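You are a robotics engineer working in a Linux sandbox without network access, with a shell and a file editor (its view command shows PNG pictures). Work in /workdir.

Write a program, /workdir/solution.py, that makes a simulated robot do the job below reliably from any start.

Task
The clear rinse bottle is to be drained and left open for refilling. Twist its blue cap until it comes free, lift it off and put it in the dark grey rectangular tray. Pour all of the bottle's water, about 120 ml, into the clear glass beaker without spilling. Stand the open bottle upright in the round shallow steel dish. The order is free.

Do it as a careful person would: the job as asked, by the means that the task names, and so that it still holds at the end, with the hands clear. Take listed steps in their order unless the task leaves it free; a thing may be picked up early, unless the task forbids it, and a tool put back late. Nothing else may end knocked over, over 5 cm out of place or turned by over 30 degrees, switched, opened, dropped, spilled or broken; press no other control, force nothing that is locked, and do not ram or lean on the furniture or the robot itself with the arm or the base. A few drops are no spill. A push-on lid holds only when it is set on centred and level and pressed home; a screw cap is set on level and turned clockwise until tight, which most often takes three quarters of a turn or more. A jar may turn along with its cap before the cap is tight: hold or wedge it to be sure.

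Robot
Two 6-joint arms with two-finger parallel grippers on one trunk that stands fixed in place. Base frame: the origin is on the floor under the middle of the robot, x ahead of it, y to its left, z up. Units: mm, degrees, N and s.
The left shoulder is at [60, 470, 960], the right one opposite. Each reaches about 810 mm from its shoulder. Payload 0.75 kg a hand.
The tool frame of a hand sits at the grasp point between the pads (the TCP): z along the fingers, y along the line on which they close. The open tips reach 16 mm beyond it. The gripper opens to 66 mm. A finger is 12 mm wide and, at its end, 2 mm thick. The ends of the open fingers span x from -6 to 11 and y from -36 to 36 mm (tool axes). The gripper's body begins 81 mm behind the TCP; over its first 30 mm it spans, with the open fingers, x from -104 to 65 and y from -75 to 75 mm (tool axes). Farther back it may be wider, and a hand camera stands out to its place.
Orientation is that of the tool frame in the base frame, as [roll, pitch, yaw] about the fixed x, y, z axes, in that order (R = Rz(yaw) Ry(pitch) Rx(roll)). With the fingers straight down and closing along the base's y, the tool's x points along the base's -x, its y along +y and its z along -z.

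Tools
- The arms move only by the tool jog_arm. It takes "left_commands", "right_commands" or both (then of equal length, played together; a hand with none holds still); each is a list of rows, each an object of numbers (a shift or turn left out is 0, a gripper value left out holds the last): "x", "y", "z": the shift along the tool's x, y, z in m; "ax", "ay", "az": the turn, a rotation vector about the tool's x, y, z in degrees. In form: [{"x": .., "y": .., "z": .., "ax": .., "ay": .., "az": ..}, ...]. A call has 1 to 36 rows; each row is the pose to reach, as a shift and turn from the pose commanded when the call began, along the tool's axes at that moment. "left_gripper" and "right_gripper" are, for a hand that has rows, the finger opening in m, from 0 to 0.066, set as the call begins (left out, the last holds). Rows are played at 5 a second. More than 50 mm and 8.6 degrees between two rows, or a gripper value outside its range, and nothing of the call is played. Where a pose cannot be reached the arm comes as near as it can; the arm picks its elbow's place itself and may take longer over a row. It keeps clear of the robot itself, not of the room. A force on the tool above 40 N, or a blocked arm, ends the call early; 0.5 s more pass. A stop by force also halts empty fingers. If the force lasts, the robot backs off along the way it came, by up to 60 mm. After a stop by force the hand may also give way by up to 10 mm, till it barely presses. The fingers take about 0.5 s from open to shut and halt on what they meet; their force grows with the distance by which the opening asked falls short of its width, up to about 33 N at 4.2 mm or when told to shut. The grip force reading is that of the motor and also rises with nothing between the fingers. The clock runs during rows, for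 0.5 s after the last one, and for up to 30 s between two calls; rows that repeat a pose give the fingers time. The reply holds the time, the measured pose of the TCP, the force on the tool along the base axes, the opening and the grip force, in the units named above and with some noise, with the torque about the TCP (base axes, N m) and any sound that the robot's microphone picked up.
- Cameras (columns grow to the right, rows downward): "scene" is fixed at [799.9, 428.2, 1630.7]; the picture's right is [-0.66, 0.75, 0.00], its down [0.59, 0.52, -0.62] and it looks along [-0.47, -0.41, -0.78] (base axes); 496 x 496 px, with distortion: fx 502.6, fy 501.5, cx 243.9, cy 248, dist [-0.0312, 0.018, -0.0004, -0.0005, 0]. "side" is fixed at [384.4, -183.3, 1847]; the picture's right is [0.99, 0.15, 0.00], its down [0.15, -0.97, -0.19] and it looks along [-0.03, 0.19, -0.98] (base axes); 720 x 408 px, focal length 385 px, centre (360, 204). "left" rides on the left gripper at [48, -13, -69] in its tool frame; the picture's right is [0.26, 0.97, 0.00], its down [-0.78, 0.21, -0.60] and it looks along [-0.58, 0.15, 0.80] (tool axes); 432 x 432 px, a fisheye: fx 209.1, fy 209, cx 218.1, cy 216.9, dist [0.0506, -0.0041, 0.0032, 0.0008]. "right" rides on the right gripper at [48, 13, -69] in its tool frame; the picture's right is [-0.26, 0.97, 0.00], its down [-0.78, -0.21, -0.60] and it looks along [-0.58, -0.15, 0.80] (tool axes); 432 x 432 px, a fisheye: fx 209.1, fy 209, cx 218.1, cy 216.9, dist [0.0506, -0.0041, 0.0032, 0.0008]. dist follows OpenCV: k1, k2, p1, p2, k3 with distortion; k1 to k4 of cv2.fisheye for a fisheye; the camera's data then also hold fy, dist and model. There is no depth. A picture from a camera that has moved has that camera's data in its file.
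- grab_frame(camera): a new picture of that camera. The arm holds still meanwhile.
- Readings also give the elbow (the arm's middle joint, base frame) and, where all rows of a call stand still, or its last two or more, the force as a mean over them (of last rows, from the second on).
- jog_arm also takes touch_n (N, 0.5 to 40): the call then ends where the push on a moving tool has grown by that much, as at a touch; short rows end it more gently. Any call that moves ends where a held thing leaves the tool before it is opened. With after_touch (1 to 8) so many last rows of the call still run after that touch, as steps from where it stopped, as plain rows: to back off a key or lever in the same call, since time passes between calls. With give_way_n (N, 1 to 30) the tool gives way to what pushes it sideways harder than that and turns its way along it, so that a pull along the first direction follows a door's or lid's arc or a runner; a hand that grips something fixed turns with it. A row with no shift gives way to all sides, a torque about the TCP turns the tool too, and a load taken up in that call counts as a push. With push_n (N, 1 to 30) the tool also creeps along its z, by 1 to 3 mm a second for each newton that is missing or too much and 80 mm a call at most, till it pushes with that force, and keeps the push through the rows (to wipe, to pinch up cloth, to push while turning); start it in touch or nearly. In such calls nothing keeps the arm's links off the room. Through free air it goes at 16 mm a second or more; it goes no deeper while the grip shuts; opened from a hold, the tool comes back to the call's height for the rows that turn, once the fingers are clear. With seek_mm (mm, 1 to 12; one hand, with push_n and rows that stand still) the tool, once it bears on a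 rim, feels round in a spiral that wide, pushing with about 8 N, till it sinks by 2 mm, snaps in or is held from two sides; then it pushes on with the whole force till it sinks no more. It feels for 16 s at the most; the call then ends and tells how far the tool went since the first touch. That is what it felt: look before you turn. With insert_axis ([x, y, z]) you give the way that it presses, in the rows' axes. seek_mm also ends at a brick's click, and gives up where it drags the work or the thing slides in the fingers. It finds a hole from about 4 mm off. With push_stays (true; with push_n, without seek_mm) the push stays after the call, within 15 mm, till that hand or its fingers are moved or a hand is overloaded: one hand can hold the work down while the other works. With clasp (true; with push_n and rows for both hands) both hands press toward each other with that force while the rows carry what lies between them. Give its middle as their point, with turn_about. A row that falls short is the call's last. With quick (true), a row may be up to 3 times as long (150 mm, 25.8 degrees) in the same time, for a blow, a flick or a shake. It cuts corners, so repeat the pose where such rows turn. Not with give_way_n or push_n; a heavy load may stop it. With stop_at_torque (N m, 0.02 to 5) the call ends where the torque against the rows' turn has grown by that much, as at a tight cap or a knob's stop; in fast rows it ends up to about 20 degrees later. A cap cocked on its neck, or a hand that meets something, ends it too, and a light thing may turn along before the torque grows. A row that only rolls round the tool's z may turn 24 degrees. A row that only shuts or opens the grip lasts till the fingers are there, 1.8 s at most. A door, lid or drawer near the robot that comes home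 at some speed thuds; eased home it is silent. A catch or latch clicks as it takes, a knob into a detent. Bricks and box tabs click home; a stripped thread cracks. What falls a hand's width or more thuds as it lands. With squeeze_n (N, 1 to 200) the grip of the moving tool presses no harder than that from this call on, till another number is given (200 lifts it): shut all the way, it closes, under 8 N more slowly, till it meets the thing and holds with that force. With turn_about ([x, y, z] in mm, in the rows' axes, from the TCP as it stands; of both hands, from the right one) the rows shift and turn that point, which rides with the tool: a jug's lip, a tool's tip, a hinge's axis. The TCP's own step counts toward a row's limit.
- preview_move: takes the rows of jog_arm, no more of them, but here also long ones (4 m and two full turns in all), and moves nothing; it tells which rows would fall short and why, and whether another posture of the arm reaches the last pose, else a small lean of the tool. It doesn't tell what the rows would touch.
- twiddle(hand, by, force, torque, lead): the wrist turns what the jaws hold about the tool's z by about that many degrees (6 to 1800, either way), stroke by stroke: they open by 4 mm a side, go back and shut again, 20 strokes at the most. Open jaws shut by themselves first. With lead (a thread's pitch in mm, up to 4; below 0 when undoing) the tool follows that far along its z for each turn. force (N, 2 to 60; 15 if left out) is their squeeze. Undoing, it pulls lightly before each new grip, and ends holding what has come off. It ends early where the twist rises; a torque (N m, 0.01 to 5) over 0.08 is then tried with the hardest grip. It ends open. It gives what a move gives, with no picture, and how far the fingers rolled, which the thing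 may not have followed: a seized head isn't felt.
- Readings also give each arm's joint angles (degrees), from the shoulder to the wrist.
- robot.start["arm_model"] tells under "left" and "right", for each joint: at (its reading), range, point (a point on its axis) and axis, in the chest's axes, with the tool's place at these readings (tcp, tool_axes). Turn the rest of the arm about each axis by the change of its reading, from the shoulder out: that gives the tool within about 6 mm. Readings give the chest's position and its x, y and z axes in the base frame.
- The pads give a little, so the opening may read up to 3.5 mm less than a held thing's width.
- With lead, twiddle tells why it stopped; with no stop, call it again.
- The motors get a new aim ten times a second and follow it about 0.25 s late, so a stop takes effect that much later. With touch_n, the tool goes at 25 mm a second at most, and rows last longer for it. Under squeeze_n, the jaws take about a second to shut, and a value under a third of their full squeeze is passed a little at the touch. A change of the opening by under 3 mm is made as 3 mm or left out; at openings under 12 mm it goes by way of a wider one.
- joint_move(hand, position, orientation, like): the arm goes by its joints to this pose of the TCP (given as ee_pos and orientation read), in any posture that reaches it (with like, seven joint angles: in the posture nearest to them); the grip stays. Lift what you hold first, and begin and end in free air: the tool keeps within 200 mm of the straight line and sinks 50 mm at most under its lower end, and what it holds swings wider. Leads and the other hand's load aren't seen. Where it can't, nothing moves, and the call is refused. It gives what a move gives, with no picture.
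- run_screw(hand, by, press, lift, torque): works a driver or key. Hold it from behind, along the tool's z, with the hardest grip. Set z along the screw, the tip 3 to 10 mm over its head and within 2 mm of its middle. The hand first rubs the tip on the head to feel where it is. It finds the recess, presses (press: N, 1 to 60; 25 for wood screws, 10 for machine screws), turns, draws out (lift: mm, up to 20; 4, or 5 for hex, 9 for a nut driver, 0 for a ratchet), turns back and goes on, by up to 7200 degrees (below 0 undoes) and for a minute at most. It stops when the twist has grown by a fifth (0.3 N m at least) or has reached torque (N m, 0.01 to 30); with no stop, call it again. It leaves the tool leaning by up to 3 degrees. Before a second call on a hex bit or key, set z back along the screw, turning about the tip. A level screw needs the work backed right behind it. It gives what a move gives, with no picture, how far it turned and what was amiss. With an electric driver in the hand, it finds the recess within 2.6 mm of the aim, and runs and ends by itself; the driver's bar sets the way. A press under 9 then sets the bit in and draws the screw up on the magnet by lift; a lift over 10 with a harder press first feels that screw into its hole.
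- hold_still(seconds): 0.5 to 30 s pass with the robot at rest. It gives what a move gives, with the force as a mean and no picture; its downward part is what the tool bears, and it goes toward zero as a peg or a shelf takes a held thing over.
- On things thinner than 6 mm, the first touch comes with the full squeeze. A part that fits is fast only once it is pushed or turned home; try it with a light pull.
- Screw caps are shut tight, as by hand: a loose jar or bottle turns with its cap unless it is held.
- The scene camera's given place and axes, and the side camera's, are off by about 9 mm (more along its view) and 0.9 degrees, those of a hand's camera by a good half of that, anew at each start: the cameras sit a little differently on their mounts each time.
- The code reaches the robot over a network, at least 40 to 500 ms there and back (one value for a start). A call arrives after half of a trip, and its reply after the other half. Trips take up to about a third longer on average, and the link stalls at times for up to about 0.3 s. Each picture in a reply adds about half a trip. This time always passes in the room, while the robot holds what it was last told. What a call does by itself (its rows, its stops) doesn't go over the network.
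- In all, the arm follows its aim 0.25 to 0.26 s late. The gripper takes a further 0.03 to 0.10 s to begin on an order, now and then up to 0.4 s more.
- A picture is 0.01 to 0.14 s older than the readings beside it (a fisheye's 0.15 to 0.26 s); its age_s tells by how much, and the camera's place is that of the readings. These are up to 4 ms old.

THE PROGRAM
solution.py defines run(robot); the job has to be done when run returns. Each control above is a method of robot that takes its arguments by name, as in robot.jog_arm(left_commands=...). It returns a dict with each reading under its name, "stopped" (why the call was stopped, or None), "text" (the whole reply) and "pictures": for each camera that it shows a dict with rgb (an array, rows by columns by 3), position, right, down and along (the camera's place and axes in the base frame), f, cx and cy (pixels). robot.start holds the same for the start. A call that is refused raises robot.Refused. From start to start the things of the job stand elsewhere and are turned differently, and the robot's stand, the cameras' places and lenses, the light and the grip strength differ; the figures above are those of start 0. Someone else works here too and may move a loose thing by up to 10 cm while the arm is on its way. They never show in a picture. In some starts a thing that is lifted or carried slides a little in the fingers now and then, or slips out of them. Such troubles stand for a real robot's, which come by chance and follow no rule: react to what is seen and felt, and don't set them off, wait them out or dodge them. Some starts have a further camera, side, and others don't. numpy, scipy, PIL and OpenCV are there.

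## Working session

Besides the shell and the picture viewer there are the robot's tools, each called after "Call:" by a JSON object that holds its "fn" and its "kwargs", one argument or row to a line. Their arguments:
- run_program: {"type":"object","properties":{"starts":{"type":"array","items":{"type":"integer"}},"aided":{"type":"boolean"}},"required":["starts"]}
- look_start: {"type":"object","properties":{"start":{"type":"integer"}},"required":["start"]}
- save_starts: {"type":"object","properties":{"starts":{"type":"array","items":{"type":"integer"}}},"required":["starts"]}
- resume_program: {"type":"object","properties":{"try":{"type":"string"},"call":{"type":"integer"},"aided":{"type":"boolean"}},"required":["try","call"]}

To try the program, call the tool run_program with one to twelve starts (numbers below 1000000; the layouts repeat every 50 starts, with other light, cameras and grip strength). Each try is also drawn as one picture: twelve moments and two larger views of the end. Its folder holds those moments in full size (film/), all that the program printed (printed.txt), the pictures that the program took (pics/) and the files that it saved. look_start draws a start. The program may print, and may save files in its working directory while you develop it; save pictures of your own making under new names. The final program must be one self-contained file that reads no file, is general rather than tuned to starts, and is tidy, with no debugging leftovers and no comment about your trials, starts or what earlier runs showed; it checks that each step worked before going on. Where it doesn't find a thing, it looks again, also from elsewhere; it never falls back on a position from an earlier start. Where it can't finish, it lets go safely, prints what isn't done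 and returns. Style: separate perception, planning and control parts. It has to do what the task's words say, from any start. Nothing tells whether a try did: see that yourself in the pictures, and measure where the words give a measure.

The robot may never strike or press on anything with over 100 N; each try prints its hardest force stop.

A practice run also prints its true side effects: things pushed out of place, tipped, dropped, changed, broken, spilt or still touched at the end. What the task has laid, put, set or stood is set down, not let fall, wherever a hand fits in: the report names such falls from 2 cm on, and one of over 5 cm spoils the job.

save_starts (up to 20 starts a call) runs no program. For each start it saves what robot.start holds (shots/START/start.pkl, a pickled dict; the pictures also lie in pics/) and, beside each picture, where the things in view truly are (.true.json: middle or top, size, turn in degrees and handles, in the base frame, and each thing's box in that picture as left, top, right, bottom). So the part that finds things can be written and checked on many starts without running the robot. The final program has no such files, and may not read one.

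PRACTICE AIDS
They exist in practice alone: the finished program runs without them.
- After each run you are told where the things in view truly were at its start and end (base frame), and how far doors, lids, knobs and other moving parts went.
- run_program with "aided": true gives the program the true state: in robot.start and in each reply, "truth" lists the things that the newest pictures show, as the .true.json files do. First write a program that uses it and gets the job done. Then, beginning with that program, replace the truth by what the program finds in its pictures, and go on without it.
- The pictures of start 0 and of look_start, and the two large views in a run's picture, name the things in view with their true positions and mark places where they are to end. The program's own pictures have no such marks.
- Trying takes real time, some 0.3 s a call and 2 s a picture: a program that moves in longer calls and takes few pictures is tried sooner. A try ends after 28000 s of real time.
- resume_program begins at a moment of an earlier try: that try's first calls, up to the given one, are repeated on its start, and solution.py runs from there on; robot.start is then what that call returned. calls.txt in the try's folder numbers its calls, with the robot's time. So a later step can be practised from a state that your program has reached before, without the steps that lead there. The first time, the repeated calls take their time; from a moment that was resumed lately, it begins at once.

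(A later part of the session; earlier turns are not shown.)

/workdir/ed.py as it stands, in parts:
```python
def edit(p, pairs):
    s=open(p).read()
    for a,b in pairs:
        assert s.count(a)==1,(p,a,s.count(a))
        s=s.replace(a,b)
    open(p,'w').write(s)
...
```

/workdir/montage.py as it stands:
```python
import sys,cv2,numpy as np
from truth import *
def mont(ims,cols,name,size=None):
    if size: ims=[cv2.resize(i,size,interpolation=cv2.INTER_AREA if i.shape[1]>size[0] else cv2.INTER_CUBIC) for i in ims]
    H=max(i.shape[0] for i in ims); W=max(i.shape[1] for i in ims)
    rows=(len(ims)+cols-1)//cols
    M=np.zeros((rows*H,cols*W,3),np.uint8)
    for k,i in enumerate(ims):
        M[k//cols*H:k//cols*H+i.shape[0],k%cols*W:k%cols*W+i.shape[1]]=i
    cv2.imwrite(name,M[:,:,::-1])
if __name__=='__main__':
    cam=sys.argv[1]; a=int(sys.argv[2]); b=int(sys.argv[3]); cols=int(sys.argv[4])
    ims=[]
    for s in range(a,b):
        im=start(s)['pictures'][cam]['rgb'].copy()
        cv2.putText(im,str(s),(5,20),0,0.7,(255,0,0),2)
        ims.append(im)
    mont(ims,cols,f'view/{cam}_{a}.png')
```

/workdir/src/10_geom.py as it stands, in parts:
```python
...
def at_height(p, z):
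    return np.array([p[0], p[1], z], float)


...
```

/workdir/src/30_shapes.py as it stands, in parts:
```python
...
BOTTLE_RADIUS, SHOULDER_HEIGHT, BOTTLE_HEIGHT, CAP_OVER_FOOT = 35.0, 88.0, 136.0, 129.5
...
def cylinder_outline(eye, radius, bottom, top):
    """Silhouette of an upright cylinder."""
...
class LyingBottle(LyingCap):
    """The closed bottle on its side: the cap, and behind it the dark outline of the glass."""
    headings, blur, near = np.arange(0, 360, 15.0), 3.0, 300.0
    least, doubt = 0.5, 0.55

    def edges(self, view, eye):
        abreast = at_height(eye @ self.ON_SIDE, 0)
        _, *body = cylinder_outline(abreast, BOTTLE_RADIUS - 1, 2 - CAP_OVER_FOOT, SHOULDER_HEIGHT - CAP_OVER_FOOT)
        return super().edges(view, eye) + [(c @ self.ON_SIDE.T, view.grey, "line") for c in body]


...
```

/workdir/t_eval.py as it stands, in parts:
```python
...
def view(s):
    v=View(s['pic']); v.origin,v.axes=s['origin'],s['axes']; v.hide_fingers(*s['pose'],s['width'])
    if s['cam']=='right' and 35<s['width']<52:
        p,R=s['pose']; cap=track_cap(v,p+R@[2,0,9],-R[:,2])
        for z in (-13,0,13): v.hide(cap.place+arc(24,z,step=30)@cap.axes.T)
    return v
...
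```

```bash
cd /workdir && cat dev/harness.py; cat lg.sh sm.sh; for i in 1 2 3 4; do echo == $i; grep "PRINT\|NOTE\|CRASH" runs/029_start$i/log.txt | cut -c1-220; done
```

```text
# ---- DEV HARNESS
import pickle, builtins, traceback
np.set_printoptions(precision=1, suppress=True, linewidth=220)
LOG = open("log.txt", "w")
def log(*a): builtins.print(*a, file=LOG, flush=True)
def print(*a): log("PRINT", COUNT[0], *a); builtins.print(" ".join(map(str, a))[:90])
TRUTH, SHOTS, MOVES, CALLS, COUNT, JOB, LAST = {}, [], [], [], [0], [], {}
SQUEEZE = 15
TN = {'lying bottle': 'cap', 'lying cap': 'cap', 'held cap': 'cap', 'capped bottle': 'cap', 'bottle in the dish': 'lab bottle', 'loose cap': 'cap', 'open bottle': 'lab bottle', 'beaker': 'lab beaker', 'dish': 'steel parts dish', 'tray': 'cap tray'}
def _note(r):
    for t in r.get("truth", []) or []:
        if "centre" in t and (t["name"] in TN.values()): TRUTH[t["name"]] = t
def _watch():
    if not JOB: return
    job = JOB[0]
    for n, t in TRUTH.items():
        c, where = np.array(t["centre"], float), "table"
        for arm, name, lo, hi in ((job.left, "lab bottle", 30, 64.5), (job.right, "cap", 35, 52), (job.left, "cap", 30, 64.5)):
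            p, R = arm.pose
            if n == name and lo < arm.width < hi and np.linalg.norm(c - p) < 75 and where == "table": c, where = (c - p) @ R, arm.name
        if n == "cap" and where == "left": LAST.pop(n, None); continue
        if n in LAST and LAST[n][0] == where and np.linalg.norm(c - LAST[n][1]) < (2.5 if where == "table" else 4.5): continue
        if n in LAST and (LAST[n][0] == where or n != "cap"): log("  TRUTH", COUNT[0], n, LAST[n][0], LAST[n][1], "->", where, c, "tilt", t["tilt"], "w", job.left.width, job.right.width)
        LAST[n] = (where, c)
_call = Link.call
def _logged(self, name, **kw):
    try: r = _call(self, name, **kw)
    except Exception as e:
        log("REFUSED", name, e); raise
    COUNT[0] += 1; _note(r); s = ""
    for h in ("left", "right"):
        if (kw.get("hand") == h or h + "_commands" in kw) and h + "_ee_pos" in r:
            s += f" {h[0]} n{len(kw.get(h + '_commands', []))} p{r[h+'_ee_pos']} q{r[h+'_joint angles']} F{r[h+'_contact_force']} w{r[h+'_width']} g{r[h+'_finger_force']}".replace(", ", " ")
    extra = [l for l in r["text"].split("\n") if not l.startswith(("left_", "right_", "chest", "time_s", "left joints", "right joints", "taken", "stops so far"))]
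    read = {k: v for k, v in self.readings.items() if k.startswith(("left_", "right_"))}
    if name == "grab_frame":
        SHOTS.append(dict(cam=kw["camera"], pic=r["pictures"][kw["camera"]], n=COUNT[0], read=read, truth=dict(TRUTH), step=STEP[0])); extra = []
    CALLS.append(dict(n=COUNT[0], name=name, read=read, truth=dict(TRUTH), step=STEP[0]))
    log("#", COUNT[0], name, kw.get("camera", ""), r.get("time_s", ""), s, ("NOTE " + str(extra)) if extra else "")
    _watch()
    return r
Link.call = _logged
_send = Arm.send
def _sent(self, aims, **kw):
    before, aim0 = self.reading, self.aim
    r = _send(self, aims, **kw); MOVES.append(dict(load=self.load, arm=self.name, before=before, aim0=aim0, aims=np.array(aims), after=self.reading, stop=r, w=self.width)); return r
Arm.send = _sent
_follow = Arm.trace
def _followed(self, postures, *a, **kw):
    r = _follow(self, postures, *a, **kw); p, R = self.model.forward(postures[-1]); log("     miss", self.pose[0] - p, to_rotvec(self.pose[1] @ R.T), "at", self.pose[0]); return r
Arm.trace = _followed
_fold = Arm.fold
def _folded(self, goal, stair, *a): log("  FOLD", COUNT[0], self.name, round(self.bend), stair, goal - self.joints); return _fold(self, goal, stair, *a)
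Arm.fold = _folded
_look = Arm.look
def _looked(self):
    v = _look(self); SHOTS[-1].update(origin=v.origin, axes=v.axes, errors=self.eye.errors.copy(), mount=self.eye.mount); return v
Arm.look = _looked
_add = Map.add
def _added(self, s):
    sur = self.surprise(s); n = len(self.places); _add(self, s); t = TRUTH.get(TN[s.shape.name])
    log("  seen", COUNT[0], s.shape.name, s.place, f"q{s.quality:.2f} shown{s.shown:.2f} sur {sur[0]:.1f} {sur[1]:.1f}", "NEW" if len(self.places) > n else "", "->", self[s.shape], "err", "" if t is None else self[s.shape][:2] - t["centre"][:2])
Map.add = _added
STEP = [""]
if "Job" in globals():
    def _wrap(name):
        f = getattr(Job, name)
        def g(self, *a, **kw):
            JOB[:] = [self]; STEP[0] = name; log("STEP", name, COUNT[0], self.link.readings["time_s"]); return f(self, *a, **kw)
        g.__name__ = name; setattr(Job, name, g)
    for _n in ("survey", "take_bottle", "unscrew", "stow_cap", "pour", "stand_bottle", "recover", "move_beaker", "return_beaker", "fetch_cap", "give_up", "find_dish", "raise_bottle", "shift_bottle"):
        if hasattr(Job, _n): _wrap(_n)
_run = run
def run(robot):
    _note(robot.start)
    try: _run(robot)
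    except Exception: log('CRASH', traceback.format_exc().replace('\n', ' | ')[-500:]); builtins.print(traceback.format_exc()[-160:])
    finally:
        if all(n in TRUTH for n in TN.values()):
            c = {n: np.array(TRUTH[n]["centre"], float) for n in TRUTH}
            log("END", COUNT[0], "cap-tray", c["cap"] - c["cap tray"], "bottle-dish", c["lab bottle"] - c["steel parts dish"], "tilt", TRUTH["lab bottle"]["tilt"])
        pickle.dump(dict(start={k: v for k, v in robot.start.items() if k != "pictures"}, shots=SHOTS, moves=MOVES, calls=CALLS), open("shots.pkl", "wb"))
def _lip():
    job = JOB[0]; h = job.hold
    if h is None or "lab bottle" not in TRUTH: return
    m, a = h.placed(job.left.pose); tm = np.array(TRUTH["lab bottle"]["centre"]) + 68 * a
    if angle_between(a, UP) < 45: return
    lip = tm - 18 * unit(UP - a * a[2]) - at_height(TRUTH["lab beaker"]["centre"], 875); d = unit(at_height(a, 0))
    log("  LIP", COUNT[0], "tilt", round(angle_between(a, UP)), TRUTH["lab bottle"]["tilt"], "fwd/side/up", np.array([lip @ d, lip @ np.cross(UP, d), lip[2]]), "mouth err", m - tm)
_look2 = Arm.look
def _looked2(self):
    v = _look2(self)
    if STEP[0] == "pour": _lip()
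    return v
Arm.look = _looked2
#!/bin/bash
# lg.sh RUN [width]
grep -v "^# \|  miss " runs/$1*/log.txt | sed 's/  */ /g' | cut -c1-${2:-200}; grep NOTE runs/$1*/log.txt | grep -v "NOTE \['stops so far[^,]*'\]" | sed 's/ p\[.*NOTE/ /' | cut -c1-250 | head -${3:-12}
#!/bin/bash
# sm.sh RUNPREFIX : short summary of each try
for d in runs/$1_start*; do echo "== ${d#runs/}"; grep "${2:-PRINT\|CRASH\|END\|LIP.* tilt \(6[5-9]\|9[0-9]\|13\)\|TRUTH.*table.*table\|confirm}" $d/log.txt | grep -v "Done:\|w [0-9.]* [23]\.[0-9]$" | sed 's/  */ /g' | cut -c1-${3:-130} | head -${4:-16}; done
== 1
# 30 jog_arm  51.3  l n30 p[490.9 170.9 900.8] q[34.2 32.6 0.0 73.2 1.6 67.3 63.8] F[8.5 -4.1 2.0] w46.5 g9.5 NOTE ['stopped in row 23 (left hand): the force on the tool passed its limit at 40 N (the readings are from af
PRINT laying the left arm was stopped in row 23 (left hand): the force on the tool passed its limit at 40 N (the readings are from after the stop)
PRINT laid 27 left [501.0, 172.0, 909.0] 0
PRINT found capped bottle 1 0
# 55 jog_arm  97.5  l n30 p[377.6 198.7 902.0] q[40.2 12.7 0.0 105.0 0.7 54.2 31.6] F[-9.2 7.8 -1.8] w46.5 g3.4 NOTE ['stopped in row 22 (left hand): the force on the tool passed its limit at 40 N (the readings are from 
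PRINT laying the left arm was stopped in row 22 (left hand): the force on the tool passed its limit at 40 N (the readings are from after the stop)
PRINT laid 168 left [389.0, 195.0, 909.0] 0
PRINT found capped bottle 7 0
# 77 jog_arm  142.2  l n30 p[487.3 61.6 901.4] q[43.6 39.1 0.0 63.2 0.4 59.5 -4.5] F[8.3 -8.1 2.3] w49.0 g10.9 NOTE ['stopped in row 25 (left hand): the force on the tool passed its limit at 40 N (the readings are from a
PRINT laying the left arm was stopped in row 25 (left hand): the force on the tool passed its limit at 40 N (the readings are from after the stop)
PRINT laid -52 left [489.0, 60.0, 909.0] 0
PRINT found capped bottle -1 0
PRINT stood [456.0, 74.0, 848.0] 0 [450.   80.  909.5]
== 2
# 28 jog_arm  50.5  l n30 p[445.9 115.0 912.0] q[41.2 17.6 0.0 104.1 10.6 21.0 -46.2] F[-2.8 2.6 -1.6] w49.2 g7.4 NOTE ['stopped in row 23 (left hand): the force on the tool passed its limit at 43 N (the readings are fro
PRINT laying the left arm was stopped in row 23 (left hand): the force on the tool passed its limit at 43 N (the readings are from after the stop)
PRINT laid 104 left [462.0, 114.0, 909.0] 0
PRINT found capped bottle 2 0
# 46 jog_arm  86.2  l n30 p[357.8 44.6 900.9] q[56.7 30.1 0.0 77.8 -4.9 63.1 83.5] F[-0.8 1.6 2.3] w50.8 g10.2 NOTE ['stopped in row 21 (left hand): the force on the tool passed its limit at 40 N (the readings are from a
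PRINT laying the left arm was stopped in row 21 (left hand): the force on the tool passed its limit at 40 N (the readings are from after the stop)
PRINT laid -152 left [360.0, 44.0, 909.0] 0
PRINT found capped bottle -2 0
# 64 jog_arm  123.4  r n30 p[354.2 -70.4 910.0] q[52.3 15.4 0.0 104.6 6.6 30.4 -37.0] F[-4.3 -4.4 0.2] w49.2 g8.5 NOTE ['stopped in row 23 (right hand): the force on the tool passed its limit at 44 N (the readings are fr
PRINT laying the right arm was stopped in row 23 (right hand): the force on the tool passed its limit at 44 N (the readings are from after the stop)
PRINT laid -93 right [367.0, -74.0, 909.0] 0
PRINT found capped bottle 1 0
PRINT stood [336.0, -76.0, 848.0] 0 [330.  -80.  909.5]
== 3
# 29 jog_arm  49.4  l n30 p[325.6 -57.7 845.0] q[64.5 45.8 0.0 61.3 -4.1 59.3 -56.6] F[-3.6 8.7 -0.7] w46.0 g8.7 NOTE ['stopped in row 24 (left hand): the held thing left the tool; the commanded pose is now the measured 
PRINT laying the left arm was stopped in row 24 (left hand): the held thing left the tool
PRINT laid -120 left [330.0, -44.0, 815.0] 90
PRINT found lying bottle -135 -135
PRINT stood [352.0, -32.0, 848.0] 0 [330.  -40.  909.5]
PRINT found capped bottle 0 0
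# 85 jog_arm  163.8  l n31 p[385.7 96.8 899.1] q[47.6 18.1 0.0 101.0 5.5 36.4 -58.1] F[-3.1 4.7 0.6] w53.5 g9.2 NOTE ['stopped in row 25 (left hand): the force on the tool passed its limit at 40 N (the readings are from 
PRINT laying the left arm was stopped in row 25 (left hand): the force on the tool passed its limit at 40 N (the readings are from after the stop)
PRINT laid 80 left [403.0, 61.0, 909.0] 0
PRINT found capped bottle 0 0
# 102 jog_arm  198.4  r n30 p[386.7 -55.2 912.7] q[50.2 17.9 0.0 103.9 12.2 20.1 -43.1] F[-3.0 -2.9 -0.6] w48.8 g9.4 NOTE ['stopped in row 23 (right hand): the force on the tool passed its limit at 40 N (the readings are
PRINT laying the right arm was stopped in row 23 (right hand): the force on the tool passed its limit at 40 N (the readings are from after the stop)
PRINT laid -97 right [401.0, -51.0, 909.0] 0
PRINT found capped bottle 1 0
PRINT stood [381.0, -44.0, 848.0] 0 [370.  -40.  909.5]
== 4
# 34 jog_arm  65.0  r n3 p[478.9 -92.4 847.1] q[38.3 30.5 0.0 99.7 51.4 13.3 -99.2] F[2.1 1.6 -0.3] w65.9 g0.0 NOTE ["right hand out of reach, approached as far as the arm can: row 1 (row 1: the arm can't take that pose 
PRINT laid -81 right [487.0, -89.0, 815.0] 90
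PRINT trouble the capped bottle was not found
PRINT trouble the capped bottle was not found
PRINT trouble the capped bottle was not found
CRASH 1805, in run |     try: _run(robot) |          ~~~~^^^^^^^ |   File "solution.py", line 1698, in run |     cap = job.scout.find(job.left, CAP, 220) |   File "solution.py", line 1220, in find |     return self.map[s
```

```bash
cd /workdir && cat t_lie.py shw.py; grep -n "grab_frame\|seen\|PRINT\|STEP" runs/029_start4/log.txt | sed 's/  */ /g' | cut -c1-150 | sed -n 20,70p
```

```text
from lib import *
ims=[]; shape=globals()[sys.argv[1]]
for a in sys.argv[2:]:
    if '/' in a: run,a=a.split('/'); d=load(run)
    s=[s for s in d['shots'] if s['n']==int(a)][0]; v=shotview(d,s); c=np.array(s['truth']['cap']['centre'],float); b=np.array(s['truth']['lab bottle']['centre'],float)
    t=time.time(); f=search(shape,v,c[:2]-125,c[:2]+125); t=time.time()-t
    back=[Sighting(shape,v,x.place,turn(UP,180)@x.axes,(5,3,2)).quality for x in f[:1]]
    print(a,'t%.1f'%t,'steep %.2f'%unit(v.origin-c)[2],[(x.place-c,round(wrap(bearing(x.axes[:,0])-bearing(c-b))),'q%.2f s%.2f sc%.2f'%(x.quality,x.shown,x.score)) for x in f],'reversed',np.round(back,2).tolist(),'upright',['%.2f'%x.quality for x in search(LOOSE_CAP,v,c[:2]-40,c[:2]+40,1)])
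    ims.append(cv2.resize(crop(v,(b+c)/2 if shape is LYING_BOTTLE else c,[(x,(255,0,0)) for x in f[:1]],w=min(400,int(209*210/np.linalg.norm(v.origin-c))),k=3,text=a),(400,400)))
mont(ims,4,'view/a.png')
import sys,glob,pickle,cv2
from montage import mont
# shw.py cols size RUN/call[:x:y:w] ...
cols=int(sys.argv[1]); size=int(sys.argv[2]); ims=[]; run=None
for a in sys.argv[3:]:
    if '/' in a:
        run,a=a.split('/'); S=pickle.load(open(glob.glob(f'runs/{run}/shots.pkl')[0],'rb'))['shots']
    a=a.split(':'); s=[s for s in S if s['n']==int(a[0])][0] if int(a[0])>0 else S[int(a[0])]; im=s['pic']['rgb']
    if len(a)>1: x,y,w=map(int,a[1:]); im=im[y:y+w,x:x+w]
    im=cv2.resize(im,(size,size),interpolation=cv2.INTER_CUBIC if size>im.shape[0] else cv2.INTER_AREA).copy(); cv2.putText(im,f"{run[-7:]} {s['n']} {s['cam']}",(5,20),0,0.5,(255,0,0),2); ims.append(im)
mont(ims,cols,'view/a.png')
38:# 19 grab_frame right 
39: seen 19 tray [ 405.3 -331.6 802.9] q0.93 shown1.00 sur 0.2 0.6 -> [ 404.3 -331.6 804. ] err [-0.7 -2.6]
42:# 22 grab_frame left 
43: seen 22 capped bottle [447.5 63.9 909.9] q0.98 shown1.00 sur 0.0 0.5 -> [447.5 63.5 909.5] err [ 1.5 -1.5]
51:# 27 grab_frame right 
53: seen 27 capped bottle [447.2 64. 909.8] q1.00 shown1.00 sur 0.1 0.5 -> [447.7 64.2 909.5] err [ 1.7 -0.8]
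58:# 30 grab_frame right 
60: seen 30 capped bottle [447.4 64.3 909.6] q0.92 shown1.00 sur 0.1 0.3 -> [447.7 64.3 909.5] err [ 1.7 -0.7]
79:PRINT laid -81 right [487.0, -89.0, 815.0] 90
81:# 38 grab_frame left 
82: seen 38 beaker [363.5 -73.3 875.1] q0.92 shown1.00 sur 0.0 11.5 NEW -> [363.5 -73.4 875. ] err [ 2.5 -2.4]
84:# 40 grab_frame left 
86:# 42 grab_frame left 
88:# 44 grab_frame left 
89: seen 44 lying bottle [491.1 -90.9 811.3] q0.72 shown0.98 sur 0.4 inf NEW -> [489.8 -88.4 815. ] err [2.8 0.6]
91:# 46 grab_frame left 
93:# 48 grab_frame left 
95:# 50 grab_frame left 
97:# 52 grab_frame left 
99:# 54 grab_frame left 
100: seen 54 lying bottle [495.3 -93.8 807.7] q0.64 shown1.00 sur 0.8 inf NEW -> [490.7 -90.8 814.9] err [ 3.7 -1.8]
102:# 56 grab_frame left 
104:# 58 grab_frame left 
105: seen 58 lying bottle [490.4 -86. 814.7] q0.63 shown0.79 sur 0.0 inf NEW -> [490.2 -85.9 815. ] err [3.2 3.1]
107:# 60 grab_frame left 
108:PRINT trouble the capped bottle was not found
109:STEP recover 60 133.7
128:# 73 grab_frame left 
129: seen 73 lying bottle [493.2 -97.2 808. ] q0.58 shown0.80 sur 0.6 inf NEW -> [489.2 -93. 815. ] err [ 2.2 -4. ]
131:# 75 grab_frame left 
133:# 77 grab_frame left 
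135:# 79 grab_frame left 
136: seen 79 lying bottle [491.8 -90.6 811.7] q0.73 shown0.98 sur 0.3 inf NEW -> [490.7 -88.3 815. ] err [3.7 0.7]
138:# 81 grab_frame left 
140:# 83 grab_frame left 
142:# 85 grab_frame left 
144:# 87 grab_frame left 
146:# 89 grab_frame left 
147: seen 89 lying bottle [491.7 -90.3 813.9] q0.60 shown1.00 sur 0.1 inf NEW -> [491. -89.9 815. ] err [ 4. -0.9]
149:# 91 grab_frame left 
151:# 93 grab_frame left 
152: seen 93 lying bottle [490.7 -85.7 815.7] q0.65 shown0.79 sur 0.1 inf NEW -> [491. -86. 815.] err [4. 3.]
154:# 95 grab_frame left 
155:PRINT trouble the capped bottle was not found
156:STEP recover 95 237.5
175:# 108 grab_frame left 
177:# 110 grab_frame left 
179:# 112 grab_frame left 
180: seen 112 lying bottle [492.1 -92.7 813. ] q0.74 shown1.00 sur 0.2 inf NEW -> [491.4 -91.3 815. ] err [ 4.4 -2.3]
182:# 114 grab_frame left 
184:# 116 grab_frame left 
```

```bash
cd /workdir && OMP_NUM_THREADS=1 python3 t_lie.py LYING_BOTTLE 029_start4/44 46 54 56 58 60 75 81 2>&1 | cut -c1-260
```

```text
44 t1.7 steep 0.76 [(array([ 4.2, -2.2, -4.2]), 0, 'q0.75 s0.99 sc0.67')] reversed [0.39] upright ['0.75']
46 t2.9 steep 0.68 [(array([ 7.3, -0.5, -1.5]), 1, 'q0.56 s1.00 sc0.64'), (array([ 39.7, -37.8, -53.4]), 139, 'q0.34 s1.00 sc0.47')] reversed [0.53] upright ['0.38']
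54 t3.9 steep 0.77 [(array([ 8.3, -4.7, -7.9]), -3, 'q0.63 s1.00 sc0.64'), (array([-2. ,  2.3,  3.2]), -3, 'q0.55 s1.00 sc0.35'), (array([ -5.2,  83.5, -87.4]), -169, 'q0.37 s1.00 sc0.32')] reversed [0.43] upright ['0.58']
56 t2.8 steep 0.70 [(array([ 5.4,  0.5, -0.2]), 1, 'q0.55 s0.97 sc0.64'), (array([ 37.4, -34.1, -54.3]), 136, 'q0.35 s1.00 sc0.52')] reversed [0.51] upright ['0.36']
58 t1.4 steep 0.82 [(array([ 3.4,  3. , -0.4]), 0, 'q0.63 s0.79 sc0.63')] reversed [0.4] upright ['0.64']
60 t2.6 steep 0.70 [(array([ 4.1,  2. , -0.1]), 4, 'q0.54 s0.99 sc0.64'), (array([ 12.8, -18.2, -29.3]), -39, 'q0.25 s1.00 sc0.39')] reversed [0.45] upright ['0.40']
75 t2.7 steep 0.69 [(array([4.2, 0.9, 0.8]), 4, 'q0.51 s1.00 sc0.63'), (array([-6.5,  4.8,  6.6]), 156, 'q0.25 s1.00 sc0.44')] reversed [0.45] upright ['0.24']
81 t2.6 steep 0.68 [(array([ 8.1, -2.2, -3.7]), -2, 'q0.56 s1.00 sc0.65'), (array([ 59.2, -53.9, -78. ]), 133, 'q0.29 s1.00 sc0.38')] reversed [0.5] upright ['0.43']
```

View /workdir/view/a.png

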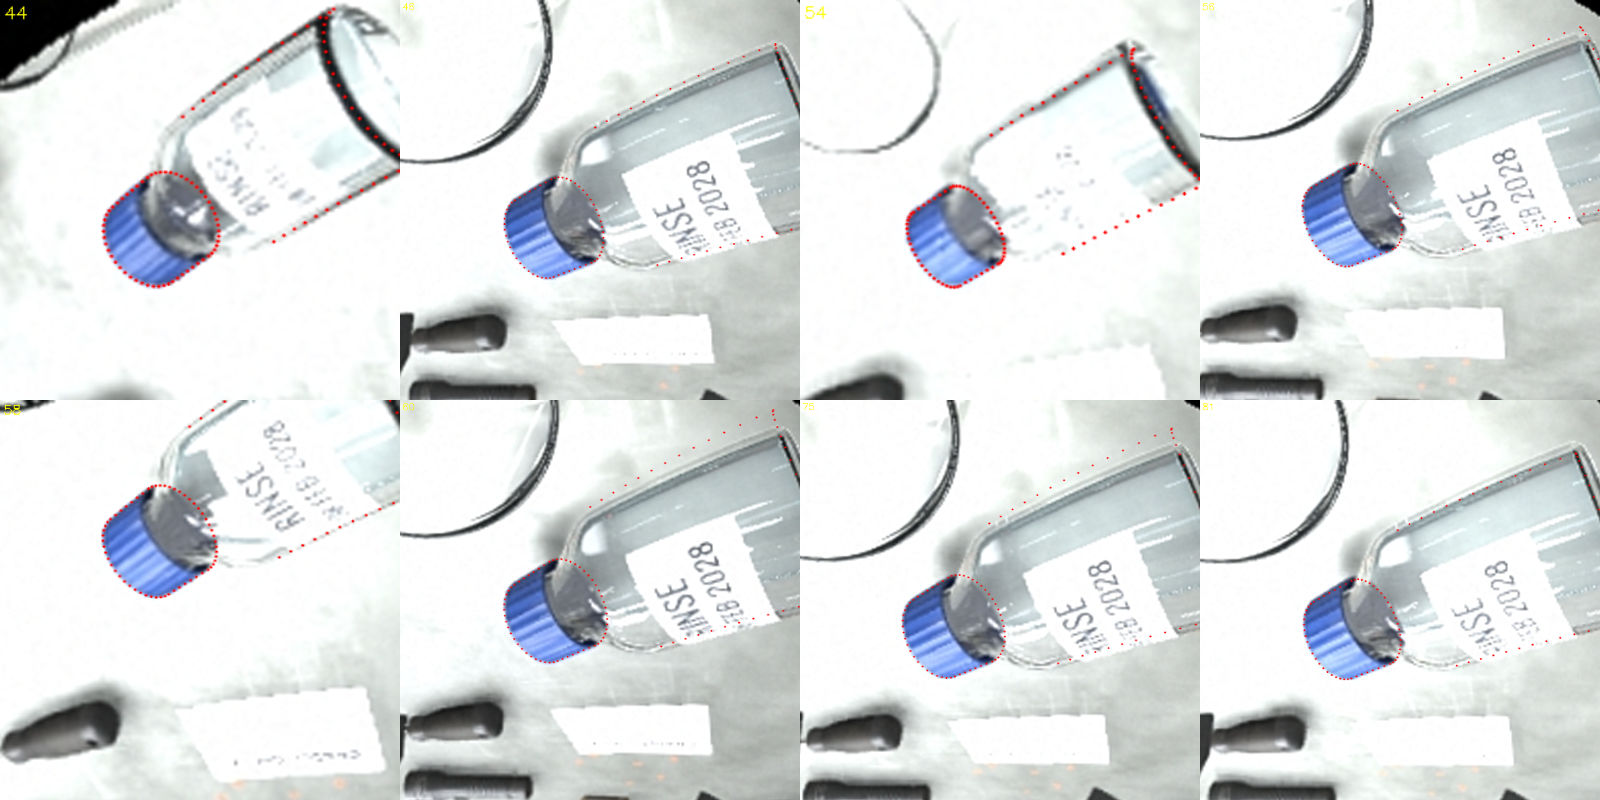

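```bash
cd /workdir && cp -r src old/src_ctx7 && cat lib.py ed.py && python3 - <<'E'
from ed import *
edit('src/30_shapes.py',[('''    least, doubt = 0.5, 0.55

    def edges(self, view, eye):
        abreast = at_height(eye @ self.ON_SIDE, 0)
        _, *body = cylinder_outline(abreast, BOTTLE_RADIUS - 1, 2 - CAP_OVER_FOOT, SHOULDER_HEIGHT - CAP_OVER_FOOT)
        return super().edges(view, eye) + [(c @ self.ON_SIDE.T, view.grey, "line") for c in body]
''','''    steepness, least, doubt = 0.6, 0.5, 0.55

    def edges(self, view, eye):
        abreast = at_height(eye @ self.ON_SIDE, 0)
        _, *body = cylinder_outline(abreast, BOTTLE_RADIUS - 1, 2 - CAP_OVER_FOOT, SHOULDER_HEIGHT - CAP_OVER_FOOT)
        _, skirt, *_ = cylinder_outline(abreast, self.radius, -self.height / 2, self.height / 2)
        top, _, *sides = super().edges(view, eye)
        return [top, *sides, (skirt @ self.ON_SIDE.T, view.blue, "step")] + [(c @ self.ON_SIDE.T, view.grey, "line") for c in body]
''')])
E
OMP_NUM_THREADS=1 python3 t_lie.py LYING_BOTTLE 029_start4/44 46 54 56 58 60 75 81 2>&1 | cut -c1-260; grep "seen.*lying\|follow lying" runs/02[6-9]*/log.txt | grep -v 029_start4| cut -c1-140
```

```text
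import glob,pickle,time,sys
for f in sorted(glob.glob('/workdir/src/[01234]*.py')): exec(compile(open(f).read(),f,'exec'))
from montage import mont
np.set_printoptions(precision=1,suppress=True,linewidth=200)
def rpy(r): return Rotation.from_euler('xyz',r,degrees=True).as_matrix()
def draw(im,s,col=(255,0,0),k=1):
    for c,_,_ in s.shape.edges(s.view,(s.view.origin-s.place)@s.axes):
        for p in (s.view.project(s.place+c@s.axes.T)+.5)*k-.5: cv2.circle(im,tuple(np.round(p*16).astype(int).clip(-9999,99999)),12,col,-1,cv2.LINE_AA,4)
def load(run): return pickle.load(open(glob.glob(f'/workdir/runs/{run}/shots.pkl')[0],'rb'))
def model(d,arm): return ArmModel(d['start']['arm_model'][arm],np.array(d['start']['chest position']))
def shotview(d,s):
    v=View(s['pic'])
    if 'origin' in s:
        v.origin,v.axes=s['origin'],s['axes']; c=s['cam']
        v.hide_fingers(*model(d,c).forward(np.array(s['read'][c+'_joint angles'])+s['errors'][:7]),s['read'][c+'_width'])
    return v
def crop(v,point,sights,w=110,k=3,text=''):
    im=cv2.resize(v.rgb,None,fx=k,fy=k,interpolation=cv2.INTER_CUBIC).copy()
    for s,col in sights: draw(im,s,col,k)
    x,y=((v.project(point)-w/2).clip(0,np.array(v.rgb.shape[1::-1])-w)*k).astype(int); im=im[y:y+w*k,x:x+w*k].copy()
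    cv2.putText(im,text,(3,14),0,0.45,(255,255,0),1); return im
def log(*a): print(*a[1:],end=' ')
def edit(p, pairs):
    s=open(p).read()
    for a,b in pairs:
        assert s.count(a)==1,(p,a,s.count(a))
        s=s.replace(a,b)
    open(p,'w').write(s)
def between(p,a,b,new):
    s=open(p).read(); i=s.index(a); j=s.index(b,i) if b else len(s)
    open(p,'w').write(s[:i]+new+s[j:])
44 t1.4 steep 0.76 [(array([ 4.1, -1.9, -4. ]), 0, 'q0.83 s0.98 sc0.67')] reversed [0.39] upright ['0.75']
46 t2.7 steep 0.68 [(array([ 8.9, -1.7, -2.7]), -1, 'q0.67 s1.00 sc0.64'), (array([ 43.1, -40. , -56.6]), 138, 'q0.32 s1.00 sc0.47')] reversed [0.54] upright ['0.38']
54 t3.9 steep 0.77 [(array([ 8.5, -5. , -7.9]), -3, 'q0.70 s1.00 sc0.64'), (array([ 3.9, -1.8, -3.5]), 0, 'q0.66 s1.00 sc0.35'), (array([ -2. ,  83.3, -94.6]), -170, 'q0.35 s1.00 sc0.32')] reversed [0.43] upright ['0.58']
56 t2.9 steep 0.70 [(array([ 7.5, -0.9, -2.2]), -1, 'q0.67 s1.00 sc0.64'), (array([ 35.2, -32.6, -51.8]), 136, 'q0.29 s1.00 sc0.52')] reversed [0.5] upright ['0.36']
58 t1.4 steep 0.82 [(array([2.8, 3.8, 0.8]), 0, 'q0.75 s0.79 sc0.63')] reversed [0.41] upright ['0.64']
60 t2.6 steep 0.70 [(array([ 8.1, -0.9, -3.2]), -1, 'q0.68 s1.00 sc0.64'), (array([ 21.8, -19.1, -29.7]), -28, 'q0.24 s1.00 sc0.39')] reversed [0.49] upright ['0.40']
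75 t2.7 steep 0.69 [(array([4.7, 0. , 0.5]), 0, 'q0.64 s1.00 sc0.63'), (array([-6.1,  4.4,  6.2]), 156, 'q0.25 s1.00 sc0.44')] reversed [0.53] upright ['0.24']
81 t2.7 steep 0.68 [(array([ 8. , -2.2, -3.6]), -2, 'q0.69 s1.00 sc0.65'), (array([ 59.4, -54.1, -78.2]), 133, 'q0.27 s1.00 sc0.38')] reversed [0.5] upright ['0.43']
runs/026_start21/log.txt:  seen 18 lying bottle [366.1 -97.3 813.9] q0.72 shown1.00 sur 0.2 inf NEW -> [365.8 -96.7 815. ] err [ -8.2 -13.7]
runs/026_start21/log.txt:  seen 20 lying bottle [380.8 -87.5 816. ] q0.71 shown1.00 sur 0.1 0.9  -> [380.5 -88.2 815. ] err [ 6.5 -5.2]
runs/026_start21/log.txt:  seen 23 lying bottle [377.1 -93.4 823.6] q0.83 shown1.00 sur 1.1 1.2  -> [380.9 -89.3 815.2] err [ 6.9 -6.3]
runs/026_start21/log.txt:  seen 34 lying bottle [381.8 -88.8 814.8] q0.64 shown1.00 sur 0.1 0.3  -> [381.2 -89.2 815.2] err [ 7.2 -6.2]
runs/026_start21/log.txt:  seen 37 lying bottle [381.6 -89.5 816. ] q0.80 shown1.00 sur 0.2 0.3  -> [381.4 -89.3 815.2] err [ 7.4 -6.3]
runs/026_start21/log.txt:  seen 49 lying bottle [378.2 -87.4 817.1] q0.58 shown1.00 sur 0.5 0.7  -> [380.5 -88.5 815.2] err [ 6.5 -5.5]
runs/026_start21/log.txt:  seen 52 lying bottle [374.  -94.4 823.4] q0.87 shown1.00 sur 1.9 2.1  -> [378.  -90.6 815.4] err [ 4.  -7.6]
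runs/026_start21/log.txt:  seen 63 lying bottle [375.6 -89.1 819.1] q0.59 shown1.00 sur 0.9 0.9  -> [377.4 -90.1 815.4] err [ 3.4 -7.1]
runs/026_start21/log.txt:  seen 66 lying bottle [373.1 -94.1 821.4] q0.82 shown1.00 sur 1.5 1.5  -> [375.6 -91.7 815.6] err [ 1.6 -8.7]
runs/026_start21/log.txt:  seen 77 lying bottle [375.9 -91.7 814.5] q0.61 shown1.00 sur 0.1 0.3  -> [375.7 -91.7 815.6] err [ 1.7 -8.7]
runs/026_start21/log.txt:  seen 80 lying bottle [370.2 -96.1 826.8] q0.89 shown1.00 sur 1.7 1.8  -> [374.7 -92.4 815.7] err [ 0.7 -9.4]
runs/026_start21/log.txt:  seen 91 lying bottle [376.6 -93.  814.2] q0.66 shown1.00 sur 0.2 0.5  -> [375.  -92.6 815.7] err [ 1.  -9.6]
runs/026_start21/log.txt:  seen 94 lying bottle [374.3 -95.  819.5] q0.92 shown1.00 sur 1.0 1.0  -> [374.2 -93.4 815.7] err [  0.2 -10.4]
runs/026_start21/log.txt:  seen 105 lying bottle [373.8 -93.3 815.2] q0.55 shown1.00 sur 0.0 0.2  -> [374.2 -93.4 815.7] err [  0.2 -10.4]
runs/026_start21/log.txt:  seen 108 lying bottle [372.3 -95.9 820.2] q0.86 shown1.00 sur 1.0 0.9  -> [373.5 -94.  815.8] err [ -0.5 -11. ]
runs/027_start21/log.txt:  seen 24 lying bottle [ 365.2 -102.9  814.5] q0.80 shown0.70 sur 0.1 inf NEW -> [ 365.1 -102.6  815. ] err [ -8.9 
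runs/027_start21/log.txt:  seen 26 lying bottle [380.9 -82.3 815.7] q0.73 shown1.00 sur 0.2 1.2  -> [380.9 -83.3 815. ] err [ 6.9 -0.3]
runs/027_start21/log.txt:  follow lying bottle [ 2.1 -6.2 -2.7] q0.80 shown1.00
runs/027_start21/log.txt:  seen 29 lying bottle [380.9 -86.7 812.6] q0.80 shown1.00 sur 0.4 0.7  -> [380.6 -86.6 815. ] err [ 6.6 -3.6]
runs/027_start21/log.txt:  follow lying bottle [-0.2  0.8  0.2] q0.82 shown1.00
runs/027_start21/log.txt:  seen 31 lying bottle [380.6 -85.9 815.1] q0.82 shown1.00 sur 0.0 0.2  -> [380.7 -86.3 815. ] err [ 6.7 -3.3]
runs/027_start21/log.txt:  follow lying bottle [-1.2 -0.5  1.2] q0.85 shown1.00
runs/027_start21/log.txt:  seen 33 lying bottle [379.5 -86.8 815.9] q0.85 shown1.00 sur 0.3 0.4  -> [380.3 -86.5 815. ] err [ 6.3 -3.5]
runs/027_start21/log.txt:  seen 51 lying bottle [389.  -85.6 809.2] q0.75 shown1.00 sur 0.6 inf NEW -> [387.  -82.3 815. ] err [5.  2.7]
runs/027_start21/log.txt:  seen 53 lying bottle [387.4 -86.3 814.9] q0.57 shown1.00 sur 0.0 0.6  -> [387.1 -85.3 814.9] err [ 5.1 -0.3]
runs/027_start21/log.txt:  follow lying bottle [ 1.4 -2.9 -1.9] q0.76 shown1.00
runs/027_start21/log.txt:  seen 56 lying bottle [387.6 -87.1 813.2] q0.76 shown1.00 sur 0.3 0.7  -> [387.1 -86.2 814.8] err [ 5.1 -1.2]
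runs/027_start21/log.txt:  follow lying bottle [-0.1 -1.3  0.2] q0.82 shown1.00
runs/027_start21/log.txt:  seen 59 lying bottle [386.7 -87.4 815. ] q0.82 shown1.00 sur 0.0 0.3  -> [386.7 -86.6 814.8] err [ 4.7 -1.6]
runs/027_start21/log.txt:  follow lying bottle [ 0.4 -1.2  1.4] q0.81 shown1.00
runs/027_start21/log.txt:  seen 61 lying bottle [386.9 -87.7 816.1] q0.81 shown1.00 sur 0.3 0.5  -> [386.6 -86.8 814.9] err [ 4.6 -1.8]
runs/027_start21/log.txt:  seen 85 lying bottle [479.1 205.1 817.4] q0.72 shown1.00 sur 0.3 inf NEW -> [480.5 205.5 815. ] err [4.5 0.5]
runs/027_start21/log.txt:  seen 87 lying bottle [478.8 209.7 808.4] q0.73 shown1.00 sur 1.3 1.4  -> [477.2 208.6 814.8] err [1.2 3.6]
runs/027_start21/log.txt:  follow lying bottle [-1.7  2.5 -6. ] q0.58 shown1.00
runs/027_start21/log.txt:  seen 90 lying bottle [474.6 210.9 809.8] q0.58 shown1.00 sur 1.0 1.1  -> [475.2 209.5 814.7] err [-0.8  4.5]
runs/027_start21/log.txt:  follow lying bottle [-0.2 -1.4  2.8] q0.83 shown0.80
runs/027_start21/log.txt:  seen 92 lying bottle [475.4 208.1 816.9] q0.83 shown0.80 sur 0.5 0.6  -> [475.6 209.  814.8] err [-0.4  4. ]
runs/027_start21/log.txt:  follow lying bottle [-0.3 -1.   3. ] q0.82 shown0.75
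runs/027_start21/log.txt:  seen 94 lying bottle [475.8 207.9 817.2] q0.82 shown0.75 sur 0.6 0.7  -> [476.1 208.6 814.9] err [0.1 3.6]
runs/028_start21/log.txt:  seen 18 lying bottle [365.1 -95.  814.8] q0.73 shown1.00 sur 0.0 inf NEW -> [365.1 -94.9 815. ] err [ -8.9 -11.9]
runs/028_start21/log.txt:  seen 20 lying bottle [381.3 -89.2 816.4] q0.72 shown1.00 sur 0.2 1.1  -> [380.9 -89.8 815.1] err [ 6.9 -6.8]
runs/028_start21/log.txt:  follow lying bottle [ 2.3  0.2 -2.5] q0.79 shown1.00
runs/028_start21/log.txt:  seen 23 lying bottle [382.6 -89.3 812.9] q0.79 shown1.00 sur 0.4 0.4  -> [382.3 -89.6 815. ] err [ 8.3 -6.6]
runs/028_start21/log.txt:  follow lying bottle [-0.2  1.1  0.3] q0.83 shown1.00
runs/028_start21/log.txt:  seen 27 lying bottle [382.4 -88.5 815.2] q0.83 shown1.00 sur 0.1 0.3  -> [382.5 -89.1 815. ] err [ 8.5 -6.1]
runs/028_start21/log.txt:  follow lying bottle [-0.7 -0.1  0.7] q0.84 shown1.00
runs/028_start21/log.txt:  seen 29 lying bottle [381.8 -89.1 815.6] q0.84 shown1.00 sur 0.2 0.2  -> [382.3 -89.1 815. ] err [ 8.3 -6.1]
runs/029_start3/log.txt:  seen 43 lying bottle [305.2 -31.  825.1] q0.55 shown1.00 sur 1.2 inf NEW -> [306.1 -35.6 815.1] err [-23.9   8.4]
runs/029_start3/log.txt:  seen 45 lying bottle [315.5 -36.8 805.7] q0.75 shown1.00 sur 1.8 2.3  -> [309.9 -35.7 814.9] err [-20.1   8.3]
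runs/029_start3/log.txt:  follow lying bottle [11.1 -5.1 -5.2] q0.66 shown1.00
runs/029_start3/log.txt:  seen 48 lying bottle [314.5 -36.7 810.5] q0.66 shown1.00 sur 0.8 1.2  -> [313.4 -36.5 814.8] err [-16.6   7.5]
runs/029_start3/log.txt:  follow lying bottle [ 3.5 -2.   0. ] q0.72 shown1.00
runs/029_start3/log.txt:  seen 50 lying bottle [315.7 -37.8 814.8] q0.72 shown1.00 sur 0.0 0.9  -> [314.  -36.8 814.8] err [-16.    7.2]
runs/029_start3/log.txt:  follow lying bottle [ 2.  -0.7  1.2] q0.72 shown1.00
runs/029_start3/log.txt:  seen 53 lying bottle [315.7 -37.2 815.8] q0.72 shown1.00 sur 0.2 0.6  -> [314.4 -36.8 814.8] err [-15.6   7.2]
```

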